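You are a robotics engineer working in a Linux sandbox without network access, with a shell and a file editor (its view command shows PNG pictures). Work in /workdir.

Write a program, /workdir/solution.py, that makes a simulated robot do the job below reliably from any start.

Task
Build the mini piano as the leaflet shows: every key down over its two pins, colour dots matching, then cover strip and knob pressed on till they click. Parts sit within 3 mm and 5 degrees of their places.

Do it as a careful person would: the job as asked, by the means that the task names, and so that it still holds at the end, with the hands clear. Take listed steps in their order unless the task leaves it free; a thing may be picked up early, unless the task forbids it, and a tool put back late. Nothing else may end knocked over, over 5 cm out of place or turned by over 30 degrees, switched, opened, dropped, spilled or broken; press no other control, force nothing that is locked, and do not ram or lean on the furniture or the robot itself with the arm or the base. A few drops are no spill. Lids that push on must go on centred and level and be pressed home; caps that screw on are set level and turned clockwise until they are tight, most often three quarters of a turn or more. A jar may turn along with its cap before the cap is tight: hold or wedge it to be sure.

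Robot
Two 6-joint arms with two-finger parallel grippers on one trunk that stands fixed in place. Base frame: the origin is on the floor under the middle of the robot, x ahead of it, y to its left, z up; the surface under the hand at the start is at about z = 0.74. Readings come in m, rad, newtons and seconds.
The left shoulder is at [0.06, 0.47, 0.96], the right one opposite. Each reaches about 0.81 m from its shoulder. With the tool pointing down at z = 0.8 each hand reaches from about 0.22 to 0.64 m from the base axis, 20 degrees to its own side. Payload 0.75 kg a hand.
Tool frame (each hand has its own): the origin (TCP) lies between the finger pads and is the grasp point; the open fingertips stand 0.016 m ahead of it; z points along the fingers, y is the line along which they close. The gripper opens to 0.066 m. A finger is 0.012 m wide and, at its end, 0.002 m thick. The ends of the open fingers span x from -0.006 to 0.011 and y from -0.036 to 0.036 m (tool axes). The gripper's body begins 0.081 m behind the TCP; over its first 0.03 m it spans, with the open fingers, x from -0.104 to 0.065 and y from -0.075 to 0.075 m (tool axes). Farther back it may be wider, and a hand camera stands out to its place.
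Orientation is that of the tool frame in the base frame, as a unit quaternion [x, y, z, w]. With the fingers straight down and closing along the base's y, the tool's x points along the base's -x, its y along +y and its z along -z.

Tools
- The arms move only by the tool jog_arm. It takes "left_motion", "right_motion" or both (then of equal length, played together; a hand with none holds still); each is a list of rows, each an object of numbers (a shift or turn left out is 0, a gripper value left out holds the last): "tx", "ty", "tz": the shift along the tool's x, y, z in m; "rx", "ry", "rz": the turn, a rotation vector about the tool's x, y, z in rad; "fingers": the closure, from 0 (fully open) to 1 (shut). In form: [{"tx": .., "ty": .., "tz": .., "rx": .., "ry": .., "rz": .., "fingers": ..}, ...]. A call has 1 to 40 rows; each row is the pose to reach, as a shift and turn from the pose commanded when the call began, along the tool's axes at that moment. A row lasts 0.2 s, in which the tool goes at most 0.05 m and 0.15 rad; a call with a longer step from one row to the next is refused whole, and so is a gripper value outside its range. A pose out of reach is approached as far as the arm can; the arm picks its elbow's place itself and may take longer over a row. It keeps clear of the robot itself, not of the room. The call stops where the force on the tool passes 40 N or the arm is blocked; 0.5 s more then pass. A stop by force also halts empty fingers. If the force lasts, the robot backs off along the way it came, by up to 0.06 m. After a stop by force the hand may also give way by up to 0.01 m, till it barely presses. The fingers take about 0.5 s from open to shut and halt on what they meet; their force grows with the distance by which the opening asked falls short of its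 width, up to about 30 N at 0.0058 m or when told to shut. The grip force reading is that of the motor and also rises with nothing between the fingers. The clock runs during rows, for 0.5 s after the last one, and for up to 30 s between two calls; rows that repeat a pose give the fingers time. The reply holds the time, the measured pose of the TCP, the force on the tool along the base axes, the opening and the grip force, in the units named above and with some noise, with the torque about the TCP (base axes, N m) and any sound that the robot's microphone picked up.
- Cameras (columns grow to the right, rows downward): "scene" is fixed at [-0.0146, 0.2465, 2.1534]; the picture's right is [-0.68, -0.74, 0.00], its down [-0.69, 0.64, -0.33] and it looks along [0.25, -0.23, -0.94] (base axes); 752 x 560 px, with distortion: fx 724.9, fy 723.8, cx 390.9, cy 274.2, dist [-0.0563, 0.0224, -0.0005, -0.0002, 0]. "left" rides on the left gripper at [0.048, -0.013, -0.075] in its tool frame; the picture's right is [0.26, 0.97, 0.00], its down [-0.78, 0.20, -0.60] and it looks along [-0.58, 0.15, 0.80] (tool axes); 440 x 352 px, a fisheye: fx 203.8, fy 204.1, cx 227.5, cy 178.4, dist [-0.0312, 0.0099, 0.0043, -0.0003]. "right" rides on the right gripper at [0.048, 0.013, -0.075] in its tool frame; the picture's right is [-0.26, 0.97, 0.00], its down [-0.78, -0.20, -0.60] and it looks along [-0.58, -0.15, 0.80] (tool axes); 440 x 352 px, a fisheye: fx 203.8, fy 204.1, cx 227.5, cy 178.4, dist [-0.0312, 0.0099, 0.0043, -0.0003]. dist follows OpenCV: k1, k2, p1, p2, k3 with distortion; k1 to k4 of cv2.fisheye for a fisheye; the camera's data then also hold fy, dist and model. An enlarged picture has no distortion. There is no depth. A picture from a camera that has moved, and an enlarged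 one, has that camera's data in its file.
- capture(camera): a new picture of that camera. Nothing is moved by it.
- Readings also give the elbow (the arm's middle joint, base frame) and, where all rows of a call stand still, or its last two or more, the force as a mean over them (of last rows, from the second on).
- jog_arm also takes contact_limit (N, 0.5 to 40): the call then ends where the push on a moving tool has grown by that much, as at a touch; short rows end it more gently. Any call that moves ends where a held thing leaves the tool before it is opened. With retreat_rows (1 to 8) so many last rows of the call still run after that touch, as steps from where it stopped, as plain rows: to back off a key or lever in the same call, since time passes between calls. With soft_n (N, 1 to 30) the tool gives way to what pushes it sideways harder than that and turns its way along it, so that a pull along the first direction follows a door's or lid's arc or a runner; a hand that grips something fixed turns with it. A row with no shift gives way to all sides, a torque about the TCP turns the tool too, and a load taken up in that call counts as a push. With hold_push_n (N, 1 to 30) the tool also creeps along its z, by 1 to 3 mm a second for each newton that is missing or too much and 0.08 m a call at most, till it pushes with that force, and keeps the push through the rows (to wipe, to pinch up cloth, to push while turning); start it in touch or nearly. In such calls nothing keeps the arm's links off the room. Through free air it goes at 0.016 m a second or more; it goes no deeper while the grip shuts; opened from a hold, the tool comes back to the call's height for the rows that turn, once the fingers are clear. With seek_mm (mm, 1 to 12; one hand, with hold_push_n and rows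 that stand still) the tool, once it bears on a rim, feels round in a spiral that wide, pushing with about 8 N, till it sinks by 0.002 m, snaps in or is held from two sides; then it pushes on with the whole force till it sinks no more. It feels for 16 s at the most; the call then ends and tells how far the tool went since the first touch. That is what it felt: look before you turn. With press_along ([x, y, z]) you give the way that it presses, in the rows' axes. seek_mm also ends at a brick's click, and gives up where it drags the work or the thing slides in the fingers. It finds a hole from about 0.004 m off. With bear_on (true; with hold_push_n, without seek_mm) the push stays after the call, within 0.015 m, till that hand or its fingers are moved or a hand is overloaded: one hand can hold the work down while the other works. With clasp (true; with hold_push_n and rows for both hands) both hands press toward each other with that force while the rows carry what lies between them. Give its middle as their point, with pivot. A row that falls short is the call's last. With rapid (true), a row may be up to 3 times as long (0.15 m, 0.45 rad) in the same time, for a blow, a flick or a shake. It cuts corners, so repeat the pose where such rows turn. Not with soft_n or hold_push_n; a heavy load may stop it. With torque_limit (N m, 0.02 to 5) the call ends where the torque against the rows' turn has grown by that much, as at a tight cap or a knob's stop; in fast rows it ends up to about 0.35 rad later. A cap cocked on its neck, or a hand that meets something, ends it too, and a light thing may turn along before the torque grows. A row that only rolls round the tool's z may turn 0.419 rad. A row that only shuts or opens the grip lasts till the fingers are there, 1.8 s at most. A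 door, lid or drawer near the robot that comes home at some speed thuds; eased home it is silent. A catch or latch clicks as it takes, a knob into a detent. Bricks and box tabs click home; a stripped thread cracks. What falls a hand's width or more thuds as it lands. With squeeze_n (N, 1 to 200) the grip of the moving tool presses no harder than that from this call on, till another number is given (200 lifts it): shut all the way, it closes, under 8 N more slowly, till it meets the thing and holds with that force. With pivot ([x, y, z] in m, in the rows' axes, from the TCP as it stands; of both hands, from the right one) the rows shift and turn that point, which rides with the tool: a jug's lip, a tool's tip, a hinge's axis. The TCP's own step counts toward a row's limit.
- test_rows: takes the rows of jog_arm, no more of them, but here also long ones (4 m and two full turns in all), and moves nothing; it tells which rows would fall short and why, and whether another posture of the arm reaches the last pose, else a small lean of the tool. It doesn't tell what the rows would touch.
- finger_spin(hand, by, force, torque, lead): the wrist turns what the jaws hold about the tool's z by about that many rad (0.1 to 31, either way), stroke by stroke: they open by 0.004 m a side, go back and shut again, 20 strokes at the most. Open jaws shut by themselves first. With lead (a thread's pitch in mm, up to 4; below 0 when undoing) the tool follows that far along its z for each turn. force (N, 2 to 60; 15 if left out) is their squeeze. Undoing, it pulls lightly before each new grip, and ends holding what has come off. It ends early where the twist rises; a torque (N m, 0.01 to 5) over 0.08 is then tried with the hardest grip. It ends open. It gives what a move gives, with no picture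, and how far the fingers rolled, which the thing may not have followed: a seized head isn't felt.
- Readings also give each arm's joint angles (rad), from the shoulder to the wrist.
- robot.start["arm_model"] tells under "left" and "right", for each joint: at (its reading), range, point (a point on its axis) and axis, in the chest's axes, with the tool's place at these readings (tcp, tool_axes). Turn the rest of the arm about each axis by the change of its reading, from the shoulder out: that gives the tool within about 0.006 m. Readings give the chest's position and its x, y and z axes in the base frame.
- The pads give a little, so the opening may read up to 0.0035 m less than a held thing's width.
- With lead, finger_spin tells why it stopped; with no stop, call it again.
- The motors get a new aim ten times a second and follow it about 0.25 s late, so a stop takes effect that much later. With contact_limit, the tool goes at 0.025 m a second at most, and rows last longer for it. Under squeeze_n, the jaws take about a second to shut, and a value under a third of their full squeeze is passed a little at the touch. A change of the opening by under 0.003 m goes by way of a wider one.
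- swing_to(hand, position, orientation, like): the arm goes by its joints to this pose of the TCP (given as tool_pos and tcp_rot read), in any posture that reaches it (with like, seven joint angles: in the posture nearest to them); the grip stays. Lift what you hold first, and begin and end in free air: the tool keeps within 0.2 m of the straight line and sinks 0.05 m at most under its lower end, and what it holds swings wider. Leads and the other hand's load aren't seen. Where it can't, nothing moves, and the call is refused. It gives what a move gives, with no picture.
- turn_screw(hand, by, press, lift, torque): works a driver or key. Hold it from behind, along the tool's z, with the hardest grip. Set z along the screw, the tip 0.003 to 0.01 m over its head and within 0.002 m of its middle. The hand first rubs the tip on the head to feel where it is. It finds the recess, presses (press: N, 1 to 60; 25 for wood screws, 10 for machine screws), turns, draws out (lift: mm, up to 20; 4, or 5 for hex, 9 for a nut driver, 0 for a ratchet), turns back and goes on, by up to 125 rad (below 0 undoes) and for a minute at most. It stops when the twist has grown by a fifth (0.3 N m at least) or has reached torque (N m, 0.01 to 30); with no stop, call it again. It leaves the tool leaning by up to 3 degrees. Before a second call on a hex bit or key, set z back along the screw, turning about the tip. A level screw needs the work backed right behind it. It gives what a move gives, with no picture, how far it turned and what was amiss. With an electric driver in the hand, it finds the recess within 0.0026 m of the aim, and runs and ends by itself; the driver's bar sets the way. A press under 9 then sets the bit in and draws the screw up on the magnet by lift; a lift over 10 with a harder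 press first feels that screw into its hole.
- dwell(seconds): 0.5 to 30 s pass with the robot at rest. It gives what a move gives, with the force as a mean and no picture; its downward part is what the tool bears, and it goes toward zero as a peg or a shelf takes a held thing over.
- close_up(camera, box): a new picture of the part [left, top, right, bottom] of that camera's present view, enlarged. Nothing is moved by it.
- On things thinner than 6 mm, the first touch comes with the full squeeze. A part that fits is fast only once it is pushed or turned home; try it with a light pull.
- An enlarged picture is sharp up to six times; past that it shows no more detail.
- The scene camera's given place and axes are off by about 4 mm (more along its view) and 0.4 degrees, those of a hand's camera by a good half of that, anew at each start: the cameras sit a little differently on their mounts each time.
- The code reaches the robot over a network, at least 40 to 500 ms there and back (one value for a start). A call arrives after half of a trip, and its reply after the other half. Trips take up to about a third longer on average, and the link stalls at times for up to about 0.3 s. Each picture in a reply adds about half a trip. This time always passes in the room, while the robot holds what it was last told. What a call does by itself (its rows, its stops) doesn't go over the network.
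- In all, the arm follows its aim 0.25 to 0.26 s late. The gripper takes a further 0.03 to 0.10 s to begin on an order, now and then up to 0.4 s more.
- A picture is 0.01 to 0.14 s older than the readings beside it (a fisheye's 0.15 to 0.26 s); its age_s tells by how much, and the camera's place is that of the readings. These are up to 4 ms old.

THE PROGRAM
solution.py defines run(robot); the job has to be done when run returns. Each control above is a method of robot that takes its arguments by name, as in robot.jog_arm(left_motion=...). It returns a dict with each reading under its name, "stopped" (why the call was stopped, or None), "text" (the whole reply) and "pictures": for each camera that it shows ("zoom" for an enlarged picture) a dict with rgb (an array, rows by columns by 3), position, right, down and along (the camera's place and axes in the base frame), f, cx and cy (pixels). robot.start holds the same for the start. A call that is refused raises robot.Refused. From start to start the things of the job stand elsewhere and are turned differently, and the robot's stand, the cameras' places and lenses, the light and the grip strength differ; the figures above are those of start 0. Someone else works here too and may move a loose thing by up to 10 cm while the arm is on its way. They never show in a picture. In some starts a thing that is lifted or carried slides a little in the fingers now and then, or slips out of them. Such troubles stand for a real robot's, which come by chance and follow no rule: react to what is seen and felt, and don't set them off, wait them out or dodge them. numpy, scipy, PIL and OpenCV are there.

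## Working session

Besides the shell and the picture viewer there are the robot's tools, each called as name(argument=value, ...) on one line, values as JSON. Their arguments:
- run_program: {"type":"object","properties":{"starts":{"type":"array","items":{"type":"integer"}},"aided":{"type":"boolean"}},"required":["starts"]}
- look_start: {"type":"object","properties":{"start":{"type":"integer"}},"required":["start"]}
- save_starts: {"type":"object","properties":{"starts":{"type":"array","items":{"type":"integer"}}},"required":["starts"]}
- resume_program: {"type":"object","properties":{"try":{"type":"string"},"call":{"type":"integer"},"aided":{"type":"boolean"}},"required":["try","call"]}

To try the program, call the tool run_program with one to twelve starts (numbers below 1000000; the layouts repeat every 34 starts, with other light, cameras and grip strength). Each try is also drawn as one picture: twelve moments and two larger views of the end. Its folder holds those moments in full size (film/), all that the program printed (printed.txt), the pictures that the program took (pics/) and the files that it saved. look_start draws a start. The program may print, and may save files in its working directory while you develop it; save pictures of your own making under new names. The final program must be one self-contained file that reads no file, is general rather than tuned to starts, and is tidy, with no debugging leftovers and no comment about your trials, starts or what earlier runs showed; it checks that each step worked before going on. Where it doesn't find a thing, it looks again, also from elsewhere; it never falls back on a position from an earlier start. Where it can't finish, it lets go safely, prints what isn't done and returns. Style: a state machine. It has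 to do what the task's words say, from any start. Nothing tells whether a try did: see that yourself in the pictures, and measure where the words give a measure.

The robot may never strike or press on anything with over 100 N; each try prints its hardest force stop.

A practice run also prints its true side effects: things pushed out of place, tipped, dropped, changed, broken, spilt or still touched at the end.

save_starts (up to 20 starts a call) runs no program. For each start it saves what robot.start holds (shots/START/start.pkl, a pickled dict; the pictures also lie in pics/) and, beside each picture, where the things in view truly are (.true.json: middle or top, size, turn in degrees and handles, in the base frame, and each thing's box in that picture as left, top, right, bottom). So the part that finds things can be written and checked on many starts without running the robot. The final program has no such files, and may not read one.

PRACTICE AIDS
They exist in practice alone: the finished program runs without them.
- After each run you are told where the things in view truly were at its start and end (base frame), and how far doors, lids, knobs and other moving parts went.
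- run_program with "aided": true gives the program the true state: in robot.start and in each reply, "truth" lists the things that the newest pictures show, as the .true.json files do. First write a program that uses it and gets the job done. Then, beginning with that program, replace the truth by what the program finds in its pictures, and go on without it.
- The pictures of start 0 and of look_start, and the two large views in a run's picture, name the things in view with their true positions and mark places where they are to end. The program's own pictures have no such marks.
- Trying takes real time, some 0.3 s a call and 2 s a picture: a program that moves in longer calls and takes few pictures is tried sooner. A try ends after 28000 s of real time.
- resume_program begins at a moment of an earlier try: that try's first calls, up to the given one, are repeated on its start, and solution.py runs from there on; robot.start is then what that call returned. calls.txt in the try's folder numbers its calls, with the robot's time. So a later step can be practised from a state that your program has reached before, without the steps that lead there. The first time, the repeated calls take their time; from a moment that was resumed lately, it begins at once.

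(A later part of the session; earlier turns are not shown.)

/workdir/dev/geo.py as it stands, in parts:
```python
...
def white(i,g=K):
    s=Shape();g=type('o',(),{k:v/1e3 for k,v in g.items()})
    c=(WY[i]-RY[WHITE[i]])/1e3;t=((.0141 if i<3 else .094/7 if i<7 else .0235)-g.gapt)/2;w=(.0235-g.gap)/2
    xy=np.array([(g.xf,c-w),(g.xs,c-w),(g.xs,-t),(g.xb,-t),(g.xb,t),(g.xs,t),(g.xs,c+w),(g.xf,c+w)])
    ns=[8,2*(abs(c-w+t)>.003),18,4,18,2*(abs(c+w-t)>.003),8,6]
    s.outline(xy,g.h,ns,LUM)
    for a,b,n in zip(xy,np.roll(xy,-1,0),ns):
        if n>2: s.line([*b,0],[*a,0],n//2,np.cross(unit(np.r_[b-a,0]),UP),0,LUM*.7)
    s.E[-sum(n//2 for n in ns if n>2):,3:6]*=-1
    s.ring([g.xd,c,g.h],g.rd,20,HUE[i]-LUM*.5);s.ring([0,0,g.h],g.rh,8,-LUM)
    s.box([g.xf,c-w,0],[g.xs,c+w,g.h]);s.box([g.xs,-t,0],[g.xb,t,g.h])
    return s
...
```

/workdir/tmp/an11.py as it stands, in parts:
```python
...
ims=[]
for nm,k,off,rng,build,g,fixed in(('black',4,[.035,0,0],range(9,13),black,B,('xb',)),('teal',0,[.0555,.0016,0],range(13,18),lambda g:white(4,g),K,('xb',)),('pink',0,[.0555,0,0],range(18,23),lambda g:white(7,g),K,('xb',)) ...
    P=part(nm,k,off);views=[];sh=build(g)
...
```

View /workdir/tmp/a.png

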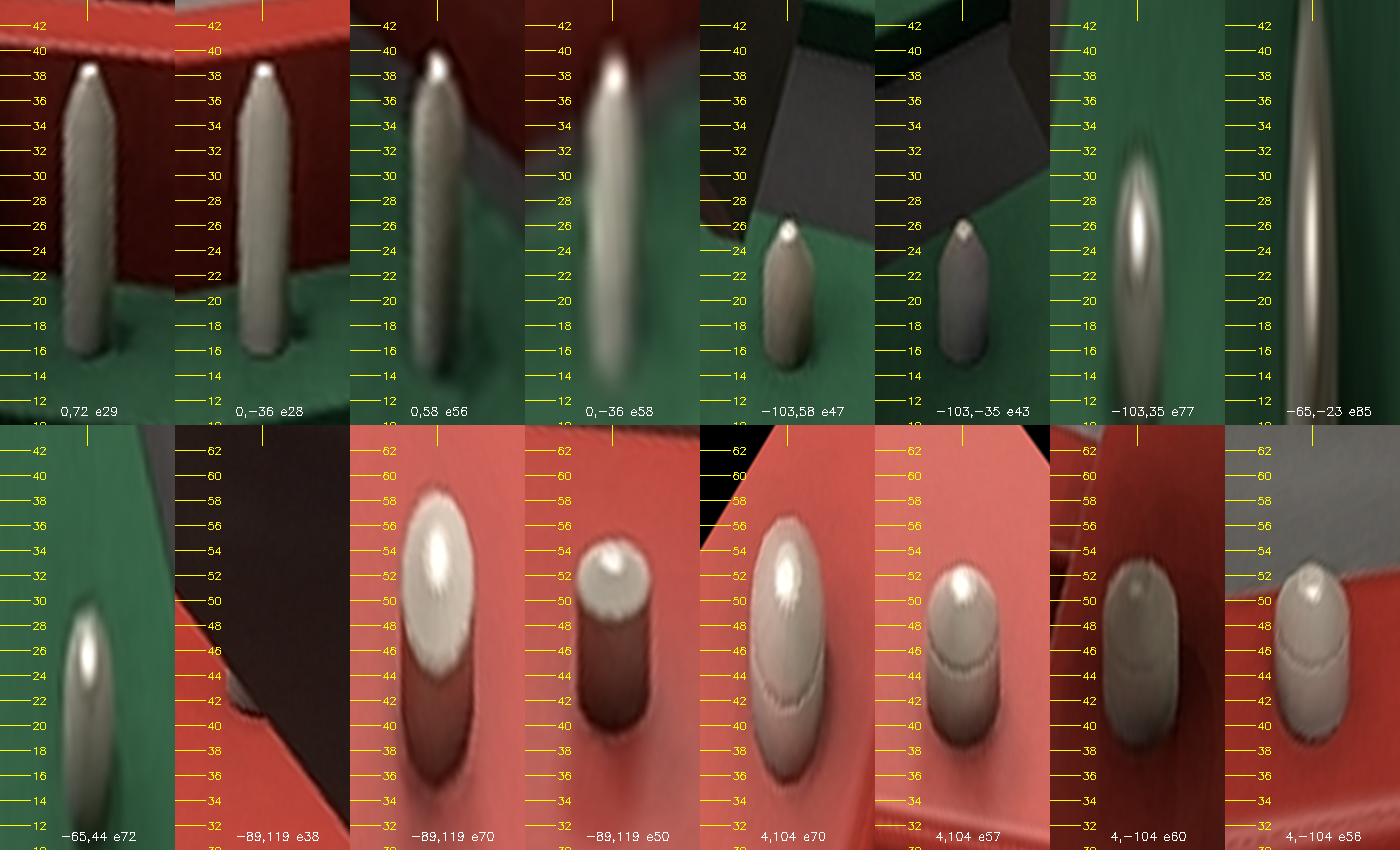

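```bash
cd /workdir; sed -i 's/range(9,13)/range(9,14)/;s/range(13,18)/range(14,19)/;s/range(18,23)/range(19,24)/;s/range(23,28)/range(24,29)/' tmp/an11.py; sed -i 's/s.ring(\[0,0,g.h\]/s.ring([g.xh,0,g.h]/;s/K=dict(/K=dict(xh=0,/;s/B=dict(/B=dict(xh=0,/' dev/geo.py; rm tmp/a.png; python3 tmp/an11.py
```

```text
xh=0.27(0.07), w=5.99(0.03), wt=4.96(0.09), xt=-76.91(0.68), xs=-20.45(0.13), h=15.72(0.10), ht=26.55(0.18), rh=2.72(0.02), wb=5.86(0.07)
xh=-0.00(0.05), gap=1.19(0.04), gapt=1.15(0.02), xs=-83.15(0.06), h=15.09(0.10), xd=-108.94(0.03), rd=7.94(0.02), rh=2.47(0.03)
xh=0.13(0.05), gap=1.26(0.04), gapt=1.19(0.03), xs=-84.99(1.34), h=17.01(0.12), xd=-109.01(0.04), rd=7.98(0.02), rh=2.61(0.02)
w=20.87(0.02), z0=16.75(0.19), y=104.09(0.03), r=3.37(0.02), x=-0.01(0.04)
```

View /workdir/tmp/a.png

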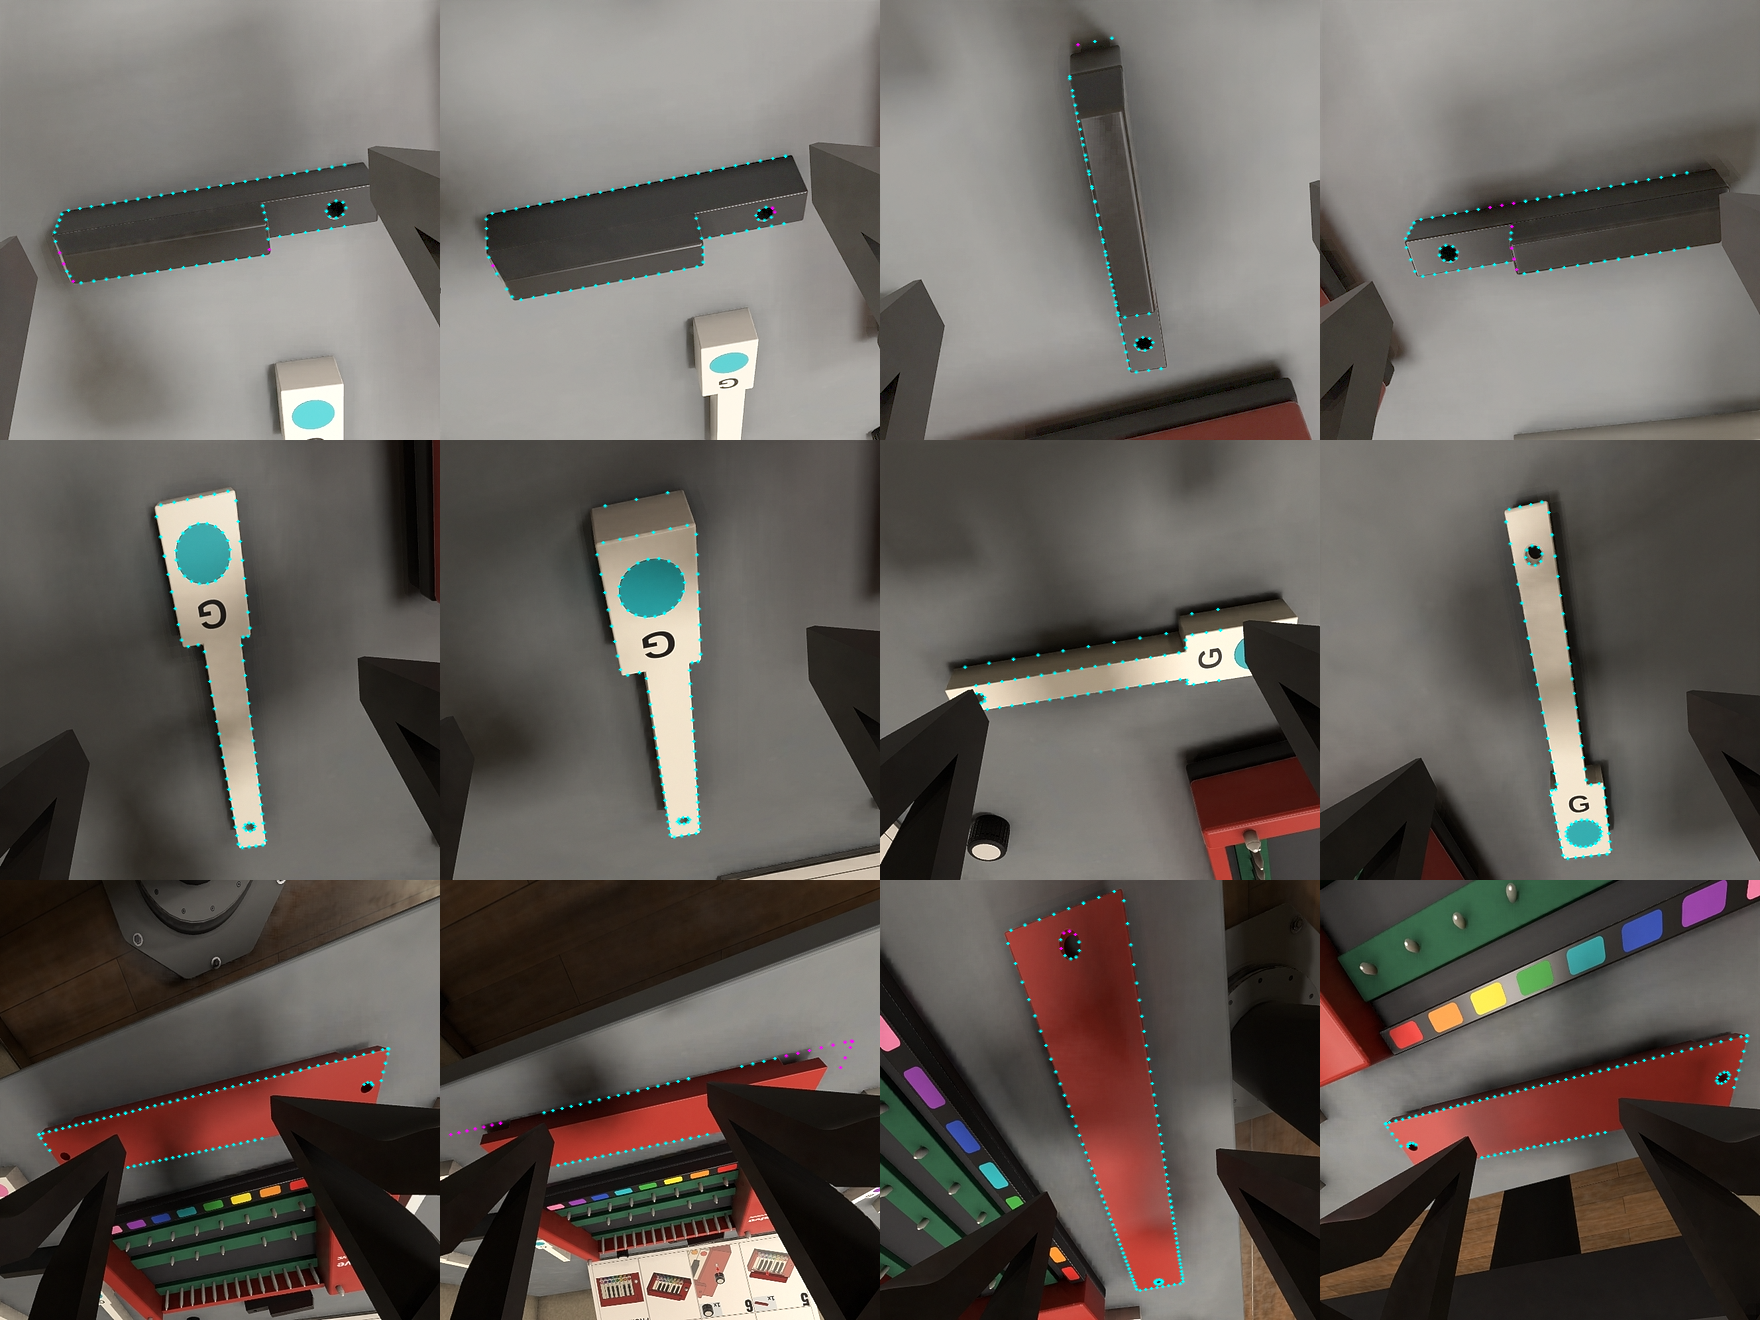

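```bash
cd /workdir; ls dev tmp runs; wc -l dev/*.py; cat dev/kin.py
```

```text
dev:
__pycache__
ba.py
cam.py
geo.py
kin.py
track.py

runs:
003_start4
004_start4
005_start2
005_start4
005_start6
006_start22
006_start4

tmp:
a.png
an1.py
an10.py
an11.py
an2.py
an3.py
an4.py
an5.py
an6.py
an7.py
an8.py
an9.py
b.png
ba1.pkl
c.png
fits.pkl
lay.py
m0.png
m1.png
m2.png
mont.py
o.txt
poses.pkl
   28 dev/ba.py
   38 dev/cam.py
   73 dev/geo.py
   75 dev/kin.py
  119 dev/track.py
  333 total
import numpy as np, time, pickle
from scipy.spatial.transform import Rotation as Rot
JOINTS=[0,1,3,4,5,6]
def rotm(v):
    v=np.asarray(v,float); a=np.linalg.norm(v)
    K=np.array([[0,-v[2],v[1]],[v[2],0,-v[0]],[-v[1],v[0],0]])
    if a<1e-9: return np.eye(3)+K
    return np.eye(3)+np.sin(a)/a*K+(1-np.cos(a))/a**2*K@K
def rotv(M): return Rot.from_matrix(M).as_rotvec()
def pose(R,p):
    T=np.eye(4);T[:3,:3]=R;T[:3,3]=p;return T
def inv(T): return pose(T[:3,:3].T,-T[:3,:3].T@T[:3,3])
def ori(yaw,tilt):
    h=np.array([np.cos(yaw),np.sin(yaw),0]);u=np.array([0,0,1.])
    x=np.cos(tilt)*h+np.sin(tilt)*u; z=np.sin(tilt)*h-np.cos(tilt)*u
    return np.c_[x,np.cross(z,x),z]
class Chain:
    def __init__(s,start,side):
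        m=start['arm_model'][side]; c=np.array(start['chest position'])
        s.at=np.array(m['at'])[JOINTS]; a=np.array(m['axis'])[JOINTS]
        s.axis=a/np.linalg.norm(a,axis=1)[:,None]; s.point=np.array(m['point'])[JOINTS]+c
        s.range=np.array(m['range'])[JOINTS]
        s.home=pose(Rot.from_matrix(np.array(m['tool_axes']).T).as_matrix(),np.array(m['tcp'])+c)
    def fk(s,q,jac=False):
        R=np.eye(3);p=np.zeros(3);A=[];C=[]
        for a,c,d in zip(s.axis,s.point,q-s.at):
            A.append(R@a);C.append(R@c+p)
            Ri=rotm(a*d);p=p+R@(c-Ri@c);R=R@Ri
        T=pose(R,p)@s.home
        if not jac: return T
        A=np.array(A);C=np.array(C)
        return T,np.r_[np.cross(A,T[:3,3]-C).T,A.T]
    def ik(s,T,q):
        q=np.array(q,float)
        for i in range(60):
            F,J=s.fk(q,True)
            e=np.r_[T[:3,3]-F[:3,3],rotv(T[:3,:3]@F[:3,:3].T)]
            if np.abs(e).max()<1e-6: break
            d=np.linalg.solve(J.T@J+1e-5*np.eye(6),J.T@e)
            q+=d*min(1,.4/np.abs(d).max()); q[2]=max(q[2],.03)
        else: return None
        q[5]=(q[5]+np.pi)%(2*np.pi)-np.pi
        return q
class Rec:
    def __init__(s,robot): s.robot=robot;s.log=[];s.start=robot.start
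    def __getattr__(s,n):
        def f(**k):
            t=time.time(); r=getattr(s.robot,n)(**k); s.log.append((n,k,r,time.time()-t)); return r
        return f
    def save(s,name='log.pkl'): pickle.dump((s.start,s.log),open(name,'wb'))
class Arm:
    def __init__(s,robot,side):
        s.robot=robot;s.side=side;s.ch=Chain(robot.start,side);s.read(robot.start);s.cmd=s.ch.fk(s.q);s.qc=s.q.copy()
    def read(s,r):
        s.r=r; s.q=np.array(r[s.side+'_joint angles'])[JOINTS]; return r
    def swing(s,T):
        s.qc=s.ch.ik(T,s.q);s.cmd=T
        like=list(np.insert(s.qc,2,0))
        return s.read(s.robot.swing_to(hand=s.side,position=list(T[:3,3]),orientation=list(Rot.from_matrix(T[:3,:3]).as_quat()),like=like))
    def rows(s,Ts,fingers=None,**k):
        I=inv(s.cmd);rows=[]
        for T in Ts:
            D=I@T; w=dict(zip(('tx','ty','tz','rx','ry','rz'),map(float,np.r_[D[:3,3],rotv(D[:3,:3])])))
            if fingers is not None: w['fingers']=fingers
            rows.append(w)
        r=s.robot.jog_arm(**{s.side+'_motion':rows},**k); s.cmd=Ts[-1]; s.qc=s.ch.ik(s.cmd,s.qc)
        if r['stopped']: print('STOP',r['stopped'])
        return s.read(r)
    def go(s,T,step=.04,**k):
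        q=s.ch.ik(T,s.qc); q0=s.qc; p0=s.cmd[:3,3].copy()
        Rs=[s.ch.fk(q0+(q-q0)*i/10)[:3,:3] for i in range(11)]
        n=int(max(np.linalg.norm(T[:3,3]-p0)/step,10*max(np.linalg.norm(rotv(a.T@b)) for a,b in zip(Rs,Rs[1:]))/.14))+1
        Ts=[pose(s.ch.fk(q0+(q-q0)*i/n)[:3,:3],p0+(T[:3,3]-p0)*i/n) for i in range(1,n+1)]
        for i in range(0,n,14): r=s.rows(Ts[i:i+14],**k)
        return r
```

```bash
cd /workdir; cat dev/cam.py dev/track.py dev/geo.py dev/ba.py
```

```text
import numpy as np, cv2, json
from kin import *
class View:
    def __init__(s,p):
        s.rgb=p['rgb'];s.f=p['f'];s.fy=p.get('fy',s.f);s.cx=p['cx']-.5;s.cy=p['cy']-.5;s.model=p.get('model');s.dist=p.get('dist')
        R=np.c_[p['right'],p['down'],p['along']];U,_,V=np.linalg.svd(R)
        s.T=pose(U@V,p['position'])
    def pix(s,C):
        x,y,z=C[...,0],C[...,1],C[...,2];d=s.dist
        if s.model=='fisheye':
            r=np.hypot(x,y)+1e-12;t=np.arctan2(r,z);u=t*t
            k=t*(1+u*(d[0]+u*(d[1]+u*(d[2]+u*d[3]))))/r;a,b=x*k,y*k
        else:
            z=np.maximum(z,1e-4);a,b=x/z,y/z
            if s.model=='radial':
                u=a*a+b*b;k=1+u*(d[0]+u*(d[1]+u*d[4]))
                a,b=a*k+2*d[2]*a*b+d[3]*(u+2*a*a),b*k+d[2]*(u+2*b*b)+2*d[3]*a*b
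        return np.stack([s.cx+s.f*a,s.cy+s.fy*b],-1)
    def project(s,P,T=None):
        T=s.T if T is None else T
        return s.pix((np.asarray(P,float)-T[:3,3])@T[:3,:3])
    def rays(s,uv):
        uv=np.asarray(uv,float);a=(uv[...,0]-s.cx)/s.f;b=(uv[...,1]-s.cy)/s.fy;d=s.dist
        if s.model=='fisheye':
            r=np.hypot(a,b)+1e-12;t=r.copy()
            for _ in range(8): u=t*t;t=r/(1+u*(d[0]+u*(d[1]+u*(d[2]+u*d[3]))))
            return np.stack([np.sin(t)*a/r,np.sin(t)*b/r,np.cos(t)],-1)
        C=np.stack([a,b,np.ones_like(a)],-1)
        if s.model=='radial':
            for _ in range(8): C[...,:2]+=(uv-s.pix(C))/[s.f,s.fy]
        return C/np.linalg.norm(C,axis=-1,keepdims=True)
    def hit(s,uv,z,T=None):
        T=s.T if T is None else T
        d=s.rays(uv)@T[:3,:3].T
        return T[:3,3]+d*((z-T[2,3])/d[...,2])[...,None]
def load(path):
    p=json.load(open(path+'.json'));p['rgb']=cv2.imread(path+'.png')[:,:,::-1].copy();return View(p)
def save(path,rgb): cv2.imwrite(path,np.ascontiguousarray(rgb[:,:,::-1]))
from cam import *
UP=np.array([0,0,1.])
LUM=np.ones(3)/3; RED=np.array([1,-.7,-.3]); GREEN=np.array([-.8,1,-.2])
COL=np.array([[180,55,50],[225,128,52],[225,190,48],[68,140,68],[58,152,152],[58,75,155],[130,65,148],[210,112,138]],float)
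HUE=COL-COL.mean(1,keepdims=True); HUE/=np.linalg.norm(HUE,axis=1,keepdims=True)
def unit(v): return v/(np.linalg.norm(v,axis=-1,keepdims=True)+1e-12)
class Shape:
    """rows: point(3) tangent(3) face(3) other(3) weight(3) radius(1)"""
    def __init__(s): s.E=np.zeros((0,16)); s.solids=[]
    def add(s,P,t,face,other,w,r=0):
        P=np.atleast_2d(P); s.E=np.r_[s.E,np.hstack([np.broadcast_to(np.asarray(a,float),(len(P),k)) for a,k in ((P,3),(t,3),(face,3),(other,3),(w,3),(r,1))])]
    def line(s,a,b,n,face,other,w,r=0):
        a,b=np.array(a,float),np.array(b,float);k=(np.arange(n)[:,None]+.5)/n
        s.add(a+(b-a)*k,unit(b-a),face,other,w,r)
    def ring(s,c,R,n,w):
        a=np.arange(n)*2*np.pi/n;z=0*a
        s.add(np.array(c)+R*np.c_[np.cos(a),np.sin(a),z],np.c_[-np.sin(a),np.cos(a),z],UP,0,w)
    def outline(s,xy,z,ns,w):
        for a,b,n in zip(xy,np.roll(xy,-1,0),ns):
            if n: s.line([*a,z],[*b,z],n,UP,0,w)
    def rod(s,x,y,z0,z1,r,n,w):
        s.line([x,y,z0],[x,y,z1],n,0,0,w,r); s.line([x,y,z1],[x,y,z0],n,0,0,w,r)
    def box(s,lo,hi):
        s.solids.append(np.r_[np.c_[np.eye(3),-np.array(hi)],np.c_[-np.eye(3),np.array(lo)]])
    def prism(s,xy,z0,z1,ns,nv,w,r=0,bottom=True):
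        xy=np.array(xy,float);N=len(xy)
        nor=[np.cross(unit(np.r_[xy[(i+1)%N]-xy[i],0]),UP) for i in range(N)]
        for i in range(N):
            a,b=xy[i],xy[(i+1)%N]
            es=[([*a,z1],[*b,z1],ns[i],UP,nor[i]),([*b,z0],[*b,z1],nv,nor[i],nor[(i+1)%N])]
            if bottom: es.append(([*a,z0],[*b,z0],ns[i],nor[i],-UP))
            for p,q,n,f,o in es:
                if n: s.line(p,q,n,f,o,w,r); s.line(q,p,n,o,f,w,r)
def hidden(P,eye,solids,slack=.0012):
    d=unit(eye-P);P=P+d*slack;L=np.linalg.norm(eye-P,axis=1);out=np.zeros(len(P),bool)
    for H in solids:
        a=P@H[:,:3].T+H[:,3];b=d@H[:,:3].T;b[np.abs(b)<1e-9]=1e-9;t=-a/b
        out|=np.maximum(np.where(b<0,t,0).max(1),0)<np.minimum(np.where(b>0,t,9).min(1),L)
    return out
def moved(solids,T): return [H@inv(T) for H in solids]
def edge_points(E,eye):
    v=unit(eye-E[:,:3]);m=unit(np.cross(E[:,3:6],v));return E[:,:3]+E[:,15:]*m,m,v
def visible(view,sh,T,solids=(),margin=3):
    """T: object in camera. solids in camera frame."""
    eye=inv(T)[:3,3];E=sh.E;P,m,v=edge_points(E,eye)
    f=(E[:,6:9]*v).sum(1);o=(E[:,9:12]*v).sum(1)
    ok=((f>.08)|~E[:,6:9].any(1))&(o<=0)&(np.abs((E[:,3:6]*v).sum(1))<.93)
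    C=P@T[:3,:3].T+T[:3,3];uv=view.pix(C);h,w=view.rgb.shape[:2]
    ok&=(uv[:,0]>margin)&(uv[:,0]<w-1-margin)&(uv[:,1]>margin)&(uv[:,1]<h-1-margin)&(C[:,2]>.01)
    if view.model=='fisheye': ok&=np.hypot(uv[:,0]-view.cx,uv[:,1]-view.cy)<view.f*1.06-margin
    i=np.nonzero(ok)[0]
    px=np.linalg.norm(C[i],axis=1,keepdims=True)/view.f
    oc=moved(solids,inv(T))
    hid=hidden(P[i]+m[i]*.0004,eye,sh.solids)|hidden(P[i]+m[i]*px*2,eye,oc)|hidden(P[i]-m[i]*px*2,eye,oc)
    return i[~hid]
def image_edges(view,E,T):
    P,m,v=edge_points(E,inv(T)[:3,3]);g=lambda P:view.pix(P@T[:3,:3].T+T[:3,3])
    uv=g(P);t=unit(g(P+1e-4*E[:,3:6])-uv);n=np.c_[-t[:,1],t[:,0]]
    n*=np.sign(((g(P+1e-4*m)-uv)*n).sum(1))[:,None]
    return uv,n,P
def sample(img,uv):
    return cv2.remap(img,uv[...,0].astype(np.float32),uv[...,1].astype(np.float32),cv2.INTER_LINEAR,borderMode=cv2.BORDER_REPLICATE)
def search(view,uv,n,w,reach):
    if not hasattr(view,'soft'): view.soft=cv2.GaussianBlur(view.rgb.astype(np.float32),(0,0),.7)
    k=np.arange(-2*int(reach+2),2*int(reach+2)+1)*.5
    I=sample(view.soft,uv[:,None]+n[:,None]*k[:,None])
    f=(I*w[:,None]).sum(2);d=f[:,:-4]-f[:,4:];k=k[2:-2]
    rel=d/(I.max(2)[:,:-4]/2+I.max(2)[:,4:]/2+12)
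    peak=(d[:,1:-1]>=d[:,:-2])&(d[:,1:-1]>d[:,2:])
    s=np.minimum(rel[:,1:-1],.4)*peak*np.exp(-.5*(k[1:-1]/reach)**2*2)
    j=s.argmax(1);r=np.arange(len(j));a,b,c=d[r,j],d[r,j+1],d[r,j+2]
    off=k[j+1]+.25*(a-c)/np.minimum(a-2*b+c,-1e-6)
    return off,np.clip((rel[r,j+1]*peak[r,j]-.04)/.12,0,1)
def nudge(T,x): return T@pose(rotm(x[3:]),x[:3])
def measure(view,sh,T,solids,reach):
    i=visible(view,sh,T,solids)
    if len(i)<2: return None
    E=sh.E[i];uv,n,P=image_edges(view,E,T);off,q=search(view,uv,n,E[:,12:15],reach)
    g=lambda T:((view.pix(P@T[:3,:3].T+T[:3,3])-uv)*n).sum(1)
    J=np.stack([g(nudge(T,1e-5*e))/1e-5 for e in np.eye(6)],1)
    return dict(view=view,i=i,uv=uv,n=n,off=off,q=q,J=J,reach=reach)
def refine(views,sh,T,solids=(),reaches=(8,5,3,2,2),prior=None,sig=None):
    """prior sigmas in object axes; reach in pixels of the first view"""
    if not isinstance(views,list): views=[views]
    T0=T if prior is None else prior
    W=np.diag(1/np.array(sig if sig is not None else [.05]*3+[.3]*3))
    for reach in reaches:
        M=[m for v in views if (m:=measure(v,sh,T,solids,min(14,reach*(v.f/views[0].f)**.6))) is not None]
        if sum(len(m['i']) for m in M)<8: return T,dict(n=0,good=0,rms=9,M=[])
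        J,off,q=(np.concatenate([m[k] for m in M]) for k in ('J','off','q'));c0=np.concatenate([m['reach']+0*m['q'] for m in M])
        D=inv(T0)@T;x0=np.r_[D[:3,3],rotv(D[:3,:3])];x=np.zeros(6)
        for c in (1,.6,.4,.3):
            r=off-J@x;w=q/(1+(r/c/c0)**2)**2/.6**2
            H=J.T@(J*w[:,None])+W@W
            x=np.linalg.solve(H,J.T@(w*off)-W@W@x0)
        T=nudge(T,x)
    for m in M: m['r']=m['off']-m['J']@x
    r=off-J@x;good=(np.abs(r)<c0/reach)&(q>.2)
    return T,dict(n=len(r),good=good.mean(),rms=np.sqrt(np.mean(r[good]**2)) if good.any() else 9,M=M,cov=np.linalg.inv(H))
def coarse(view,sh,T,solids=(),span=32,rolls=(-.1,-.07,-.035,0,.035,.07,.1)):
    """turn the camera until the outlines fit best"""
    i=visible(view,sh,T,solids);E=sh.E[i][::max(1,len(i)//250)]
    img=cv2.GaussianBlur(view.rgb.astype(np.float32),(0,0),1.5);img=img/(img.max(2,keepdims=True)*.5+40)
    uv,n,P=image_edges(view,E,T);C=P@T[:3,:3].T+T[:3,3];mid=unit(unit(C).mean(0))
    a=unit(np.cross(mid,[0,1,0]));b=np.cross(mid,a);g=np.arange(-span,span+1,2.5)/view.f
    R=Rot.from_rotvec([u*a+v*b+w*mid for u in g for v in g for w in rolls]).as_matrix()
    U=view.pix(np.einsum('kij,nj->kni',R,C))
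    s=np.clip(((sample(img,U-2*n)-sample(img,U+2*n))*E[:,12:15]).sum(2),-.3,.3).mean(1)
    return pose(R[s.argmax()],[0,0,0])@T,s.max()
def draw(view,items,scale=2,gain=1):
    im=cv2.resize((255*(view.rgb/255)**(1/gain)).astype(np.uint8),None,fx=scale,fy=scale,interpolation=cv2.INTER_CUBIC)
    for sh,T,inf in items:
      for m in inf['M']:
        if m['view'] is not view: continue
        uv,n,P=image_edges(view,sh.E[m['i']],T)
        for k,u in enumerate(uv):
            ok=abs(m['r'][k])<1 and m['q'][k]>.2
            cv2.circle(im,tuple(np.round(((u+.5)*scale-.5)*8).astype(int)),8,(0,255,255) if ok else (255,0,255),-1,cv2.LINE_AA,3)
    return im
from track import *
from scipy.spatial import ConvexHull
G=dict(zr=19.6,zp=25.3,zc=45.95,zw=35.5,xm=-65,xf=-103,xp=-130.8,pl=4.53,pw=8.03,rw=8.9,xr=0,xb=23.9,xa=-136.9,yi=95.8,yl=141.85,yr=-111.8,xw0=15.1,xw1=24.05,rp=1.93,xs=4,ys=104,xk=-89,yk=119,rs=3,rk=2.9,xmr=-65,xfr=-103,rc=2.7)
WY=82.25-23.5*np.arange(8)
RY=np.r_[94-14.1*(np.arange(5)+.5),23.5-94/7*(np.arange(7)+.5),-82.25]
def frame(g):
    s=Shape();g=type('o',(),{k:v/1e3 for k,v in g.items()})
    rect=lambda x0,x1,y0,y1:np.array([[x0,y0],[x1,y0],[x1,y1],[x0,y1]])
    for y,h in zip(WY/1e3,HUE):
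        for a,b,n in (((g.xp-g.pl,y+.0055),(g.xp-g.pl,y-.0055),4),((g.xp+g.pl,y-.0055),(g.xp+g.pl,y+.0055),4),((g.xp-.0025,y-g.pw),(g.xp+.0025,y-g.pw),3),((g.xp+.0025,y+g.pw),(g.xp-.0025,y+g.pw),3)):
            s.line([*a,g.zp],[*b,g.zp],n,UP,0,h)
    for x in (g.xr,g.xmr,g.xfr):
        s.line([x-g.rw,.09,g.zr],[x-g.rw,-.09,g.zr],16,UP,[-1,0,0],GREEN*2);s.line([x+g.rw,-.09,g.zr],[x+g.rw,.09,g.zr],16,UP,[1,0,0],GREEN*2)
    r=g.rc
    for y0,y1,n in ((g.yi,g.yl,6),(g.yr,-g.yi,2)):
        s.prism(rect(g.xa+r,g.xb-r,y0+r,y1-r),.015,g.zc-r,[22,n,22,n],4,RED,r,False)
        s.box([g.xa+.0005,y0+.0005,0],[g.xb-.0005,y1-.0005,g.zc-.0005])
    s.line([g.xw1,-.092,g.zw],[g.xw1,.092,g.zw],24,UP,[1,0,0],RED);s.line([g.xw0,.092,g.zw],[g.xw0,-.092,g.zw],24,UP,[-1,0,0],RED)
    s.box([g.xw0,-g.yi,0],[g.xw1,g.yi,g.zw]);s.box([g.xp-.005,-g.yi,0],[g.xp+.005,g.yi,g.zp-.0002])
    PIN=np.array([1,-.2,.3])
    for y in RY/1e3: s.rod(0,y,g.zr+.002,g.zr+.012,g.rp,3,PIN)
    for y in RY[[1,3,6,8,10]]/1e3: s.rod(g.xm,y,g.zr+.001,g.zr+.004,g.rp,2,PIN)
    for y in WY/1e3: s.rod(g.xf,y,g.zr+.001,g.zr+.004,g.rp,2,PIN)
    for x,y,r in ((g.xs,g.ys,g.rs),(g.xs,-g.ys,g.rs),(g.xk,g.yk,g.rk)): s.rod(x,y,g.zc+.001,g.zc+.006,r,3,-RED)
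    return s
def camera_mount(side):
    k=1 if side=='right' else -1
    R=np.c_[[-.26*k,.97,0],[-.78,-.2*k,-.6],[-.58,-.15*k,.8]];U,_,V=np.linalg.svd(R)
    return pose(U@V,[.048,.013*k,-.075])
def fingers(width):
    out=[]
    for k in (1,-1):
        P=[(x,k*(width/2+y),z) for z,xs,ys in ((.018,(-.007,.011),(-.001,.004)),(-.04,(-.016,.02),(-.001,.034)),(-.075,(-.02,.03),(-.001,.04))) for x in xs for y in ys]
        out.append(np.unique(ConvexHull(P).equations.round(6),axis=0))
    return out
WHITE=[0,2,4,5,7,9,11,12];BLACK=[1,3,6,8,10]
K=dict(xh=0,gap=1.1,gapt=1.1,xf=-123,xs=-85,xb=12,h=16,xd=-110.5,rd=8,rh=2.5)
def white(i,g=K):
    s=Shape();g=type('o',(),{k:v/1e3 for k,v in g.items()})
    c=(WY[i]-RY[WHITE[i]])/1e3;t=((.0141 if i<3 else .094/7 if i<7 else .0235)-g.gapt)/2;w=(.0235-g.gap)/2
    xy=np.array([(g.xf,c-w),(g.xs,c-w),(g.xs,-t),(g.xb,-t),(g.xb,t),(g.xs,t),(g.xs,c+w),(g.xf,c+w)])
    ns=[8,2*(abs(c-w+t)>.003),18,4,18,2*(abs(c+w-t)>.003),8,6]
    s.outline(xy,g.h,ns,LUM)
    for a,b,n in zip(xy,np.roll(xy,-1,0),ns):
        if n>2: s.line([*b,0],[*a,0],n//2,np.cross(unit(np.r_[b-a,0]),UP),0,LUM*.7)
    s.E[-sum(n//2 for n in ns if n>2):,3:6]*=-1
    s.ring([g.xd,c,g.h],g.rd,20,HUE[i]-LUM*.5);s.ring([g.xh,0,g.h],g.rh,8,-LUM)
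    s.box([g.xf,c-w,0],[g.xs,c+w,g.h]);s.box([g.xs,-t,0],[g.xb,t,g.h])
    return s
B=dict(xh=0,w=6,wt=4.8,xf=-82,xt=-77,xs=-18,xb=12,h=16,ht=27,rh=2.5,wb=6)
def polyhedron(s,faces,w,step):
    """faces: lists of corners, counter-clockwise from outside"""
    faces=[np.array(f,float) for f in faces];nor=[unit(np.cross(f,np.roll(f,-1,0)).sum(0)) for f in faces]
    edge={(tuple(a),tuple(b)):n for f,n in zip(faces,nor) for a,b in zip(f,np.roll(f,-1,0))}
    for (a,b),n in edge.items():
        if (b,a) in edge: s.line(a,b,max(2,round(np.linalg.norm(np.subtract(a,b))/step)),n,edge[b,a],w)
def frustum(s,lo,hi,z0,z1,w,step,floor=True):
    ring=lambda r,z:[(r[0],r[2],z),(r[1],r[2],z),(r[1],r[3],z),(r[0],r[3],z)]
    a,b=ring(lo,z0),ring(hi,z1)
    polyhedron(s,[b]+[[a[i],a[(i+1)%4],b[(i+1)%4],b[i]] for i in range(4)]+[a[::-1]]*floor,w,step)
    s.solids.append(np.unique(ConvexHull(a+b).equations.round(7),axis=0))
def black(g=B):
    s=Shape();g=type('o',(),{k:v/1e3 for k,v in g.items()})
    r=(g.xf,g.xb,-g.w,g.w);frustum(s,r,r,0,g.h,-LUM,.0037)
    frustum(s,(g.xf,g.xs,-g.wb,g.wb),(g.xt,g.xs,-g.wt,g.wt),g.h,g.ht,-LUM,.0037,False)
    s.ring([g.xh,0,g.h],g.rh,8,-LUM)
    return s
C=dict(l=112,w=21,z0=10,z1=18,y=104,r=3.3,x=0)
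def cover(g=C):
    s=Shape();g=type('o',(),{k:v/1e3 for k,v in g.items()})
    r=(-g.w,g.w,-g.l,g.l);frustum(s,r,r,g.z0,g.z1,RED,.0051)
    for k in(1,-1): s.ring([g.x,k*g.y,g.z1],g.r,10,-RED)
    return s
from geo import *
def bundle(build,g,free,views,iters=(6,4,3,2,2,2),verbose=True):
    """views: list of [view,T,solids]"""
    g=dict(g)
    for reach in iters:
        sh=build(g);ds=[build({**g,k:g[k]+.02}) for k in free]
        H=np.eye(len(free))*.05;b=np.zeros(len(free));st=[]
        for it in views:
            v,T,oc=it;T,inf=refine(v,sh,T,oc,reaches=(reach,reach));it[1]=T
            if inf['n']<20: continue
            M=inf['M'];r,q,Jp=(np.concatenate([m[k] for m in M]) for k in('r','q','J'));c=np.concatenate([m['reach']+0*m['q'] for m in M])
            w=q/(1+(r/(c*.35))**2)**2
            Jg=np.concatenate([np.stack([((image_edges(m['view'],d.E[m['i']],T)[0]-image_edges(m['view'],sh.E[m['i']],T)[0])*m['n']).sum(1)/.02 for d in ds],1) for m in M])
            A=Jp.T@(Jp*w[:,None])+np.eye(6)*10;B=Jp.T@(Jg*w[:,None]);X=np.linalg.solve(A,B)
            H+=Jg.T@(Jg*w[:,None])-B.T@X;b+=Jg.T@(w*r)-X.T@(Jp.T@(w*r));st.append((inf['good'],inf['rms']))
        d=np.linalg.solve(H,b)
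        for k,x in zip(free,d): g[k]+=float(x)
        if verbose: print(reach,np.mean(st,0))
    sd=.3*np.sqrt(np.diag(np.linalg.inv(H)))
    print(', '.join(f'{k}={g[k]:.2f}({s:.2f})' for k,s in zip(free,sd)))
    return g

def groups(path):
    st,log=pickle.load(open(path,'rb'));out=[]
    for n,k,r,t in log:
        if n=='capture': out.append(dict(cam=k['camera'],r=r,views=[View(r['pictures'][k['camera']])]))
        if n=='close_up': out[-1]['views'].append(View(r['pictures']['zoom']))
    return st,out
```

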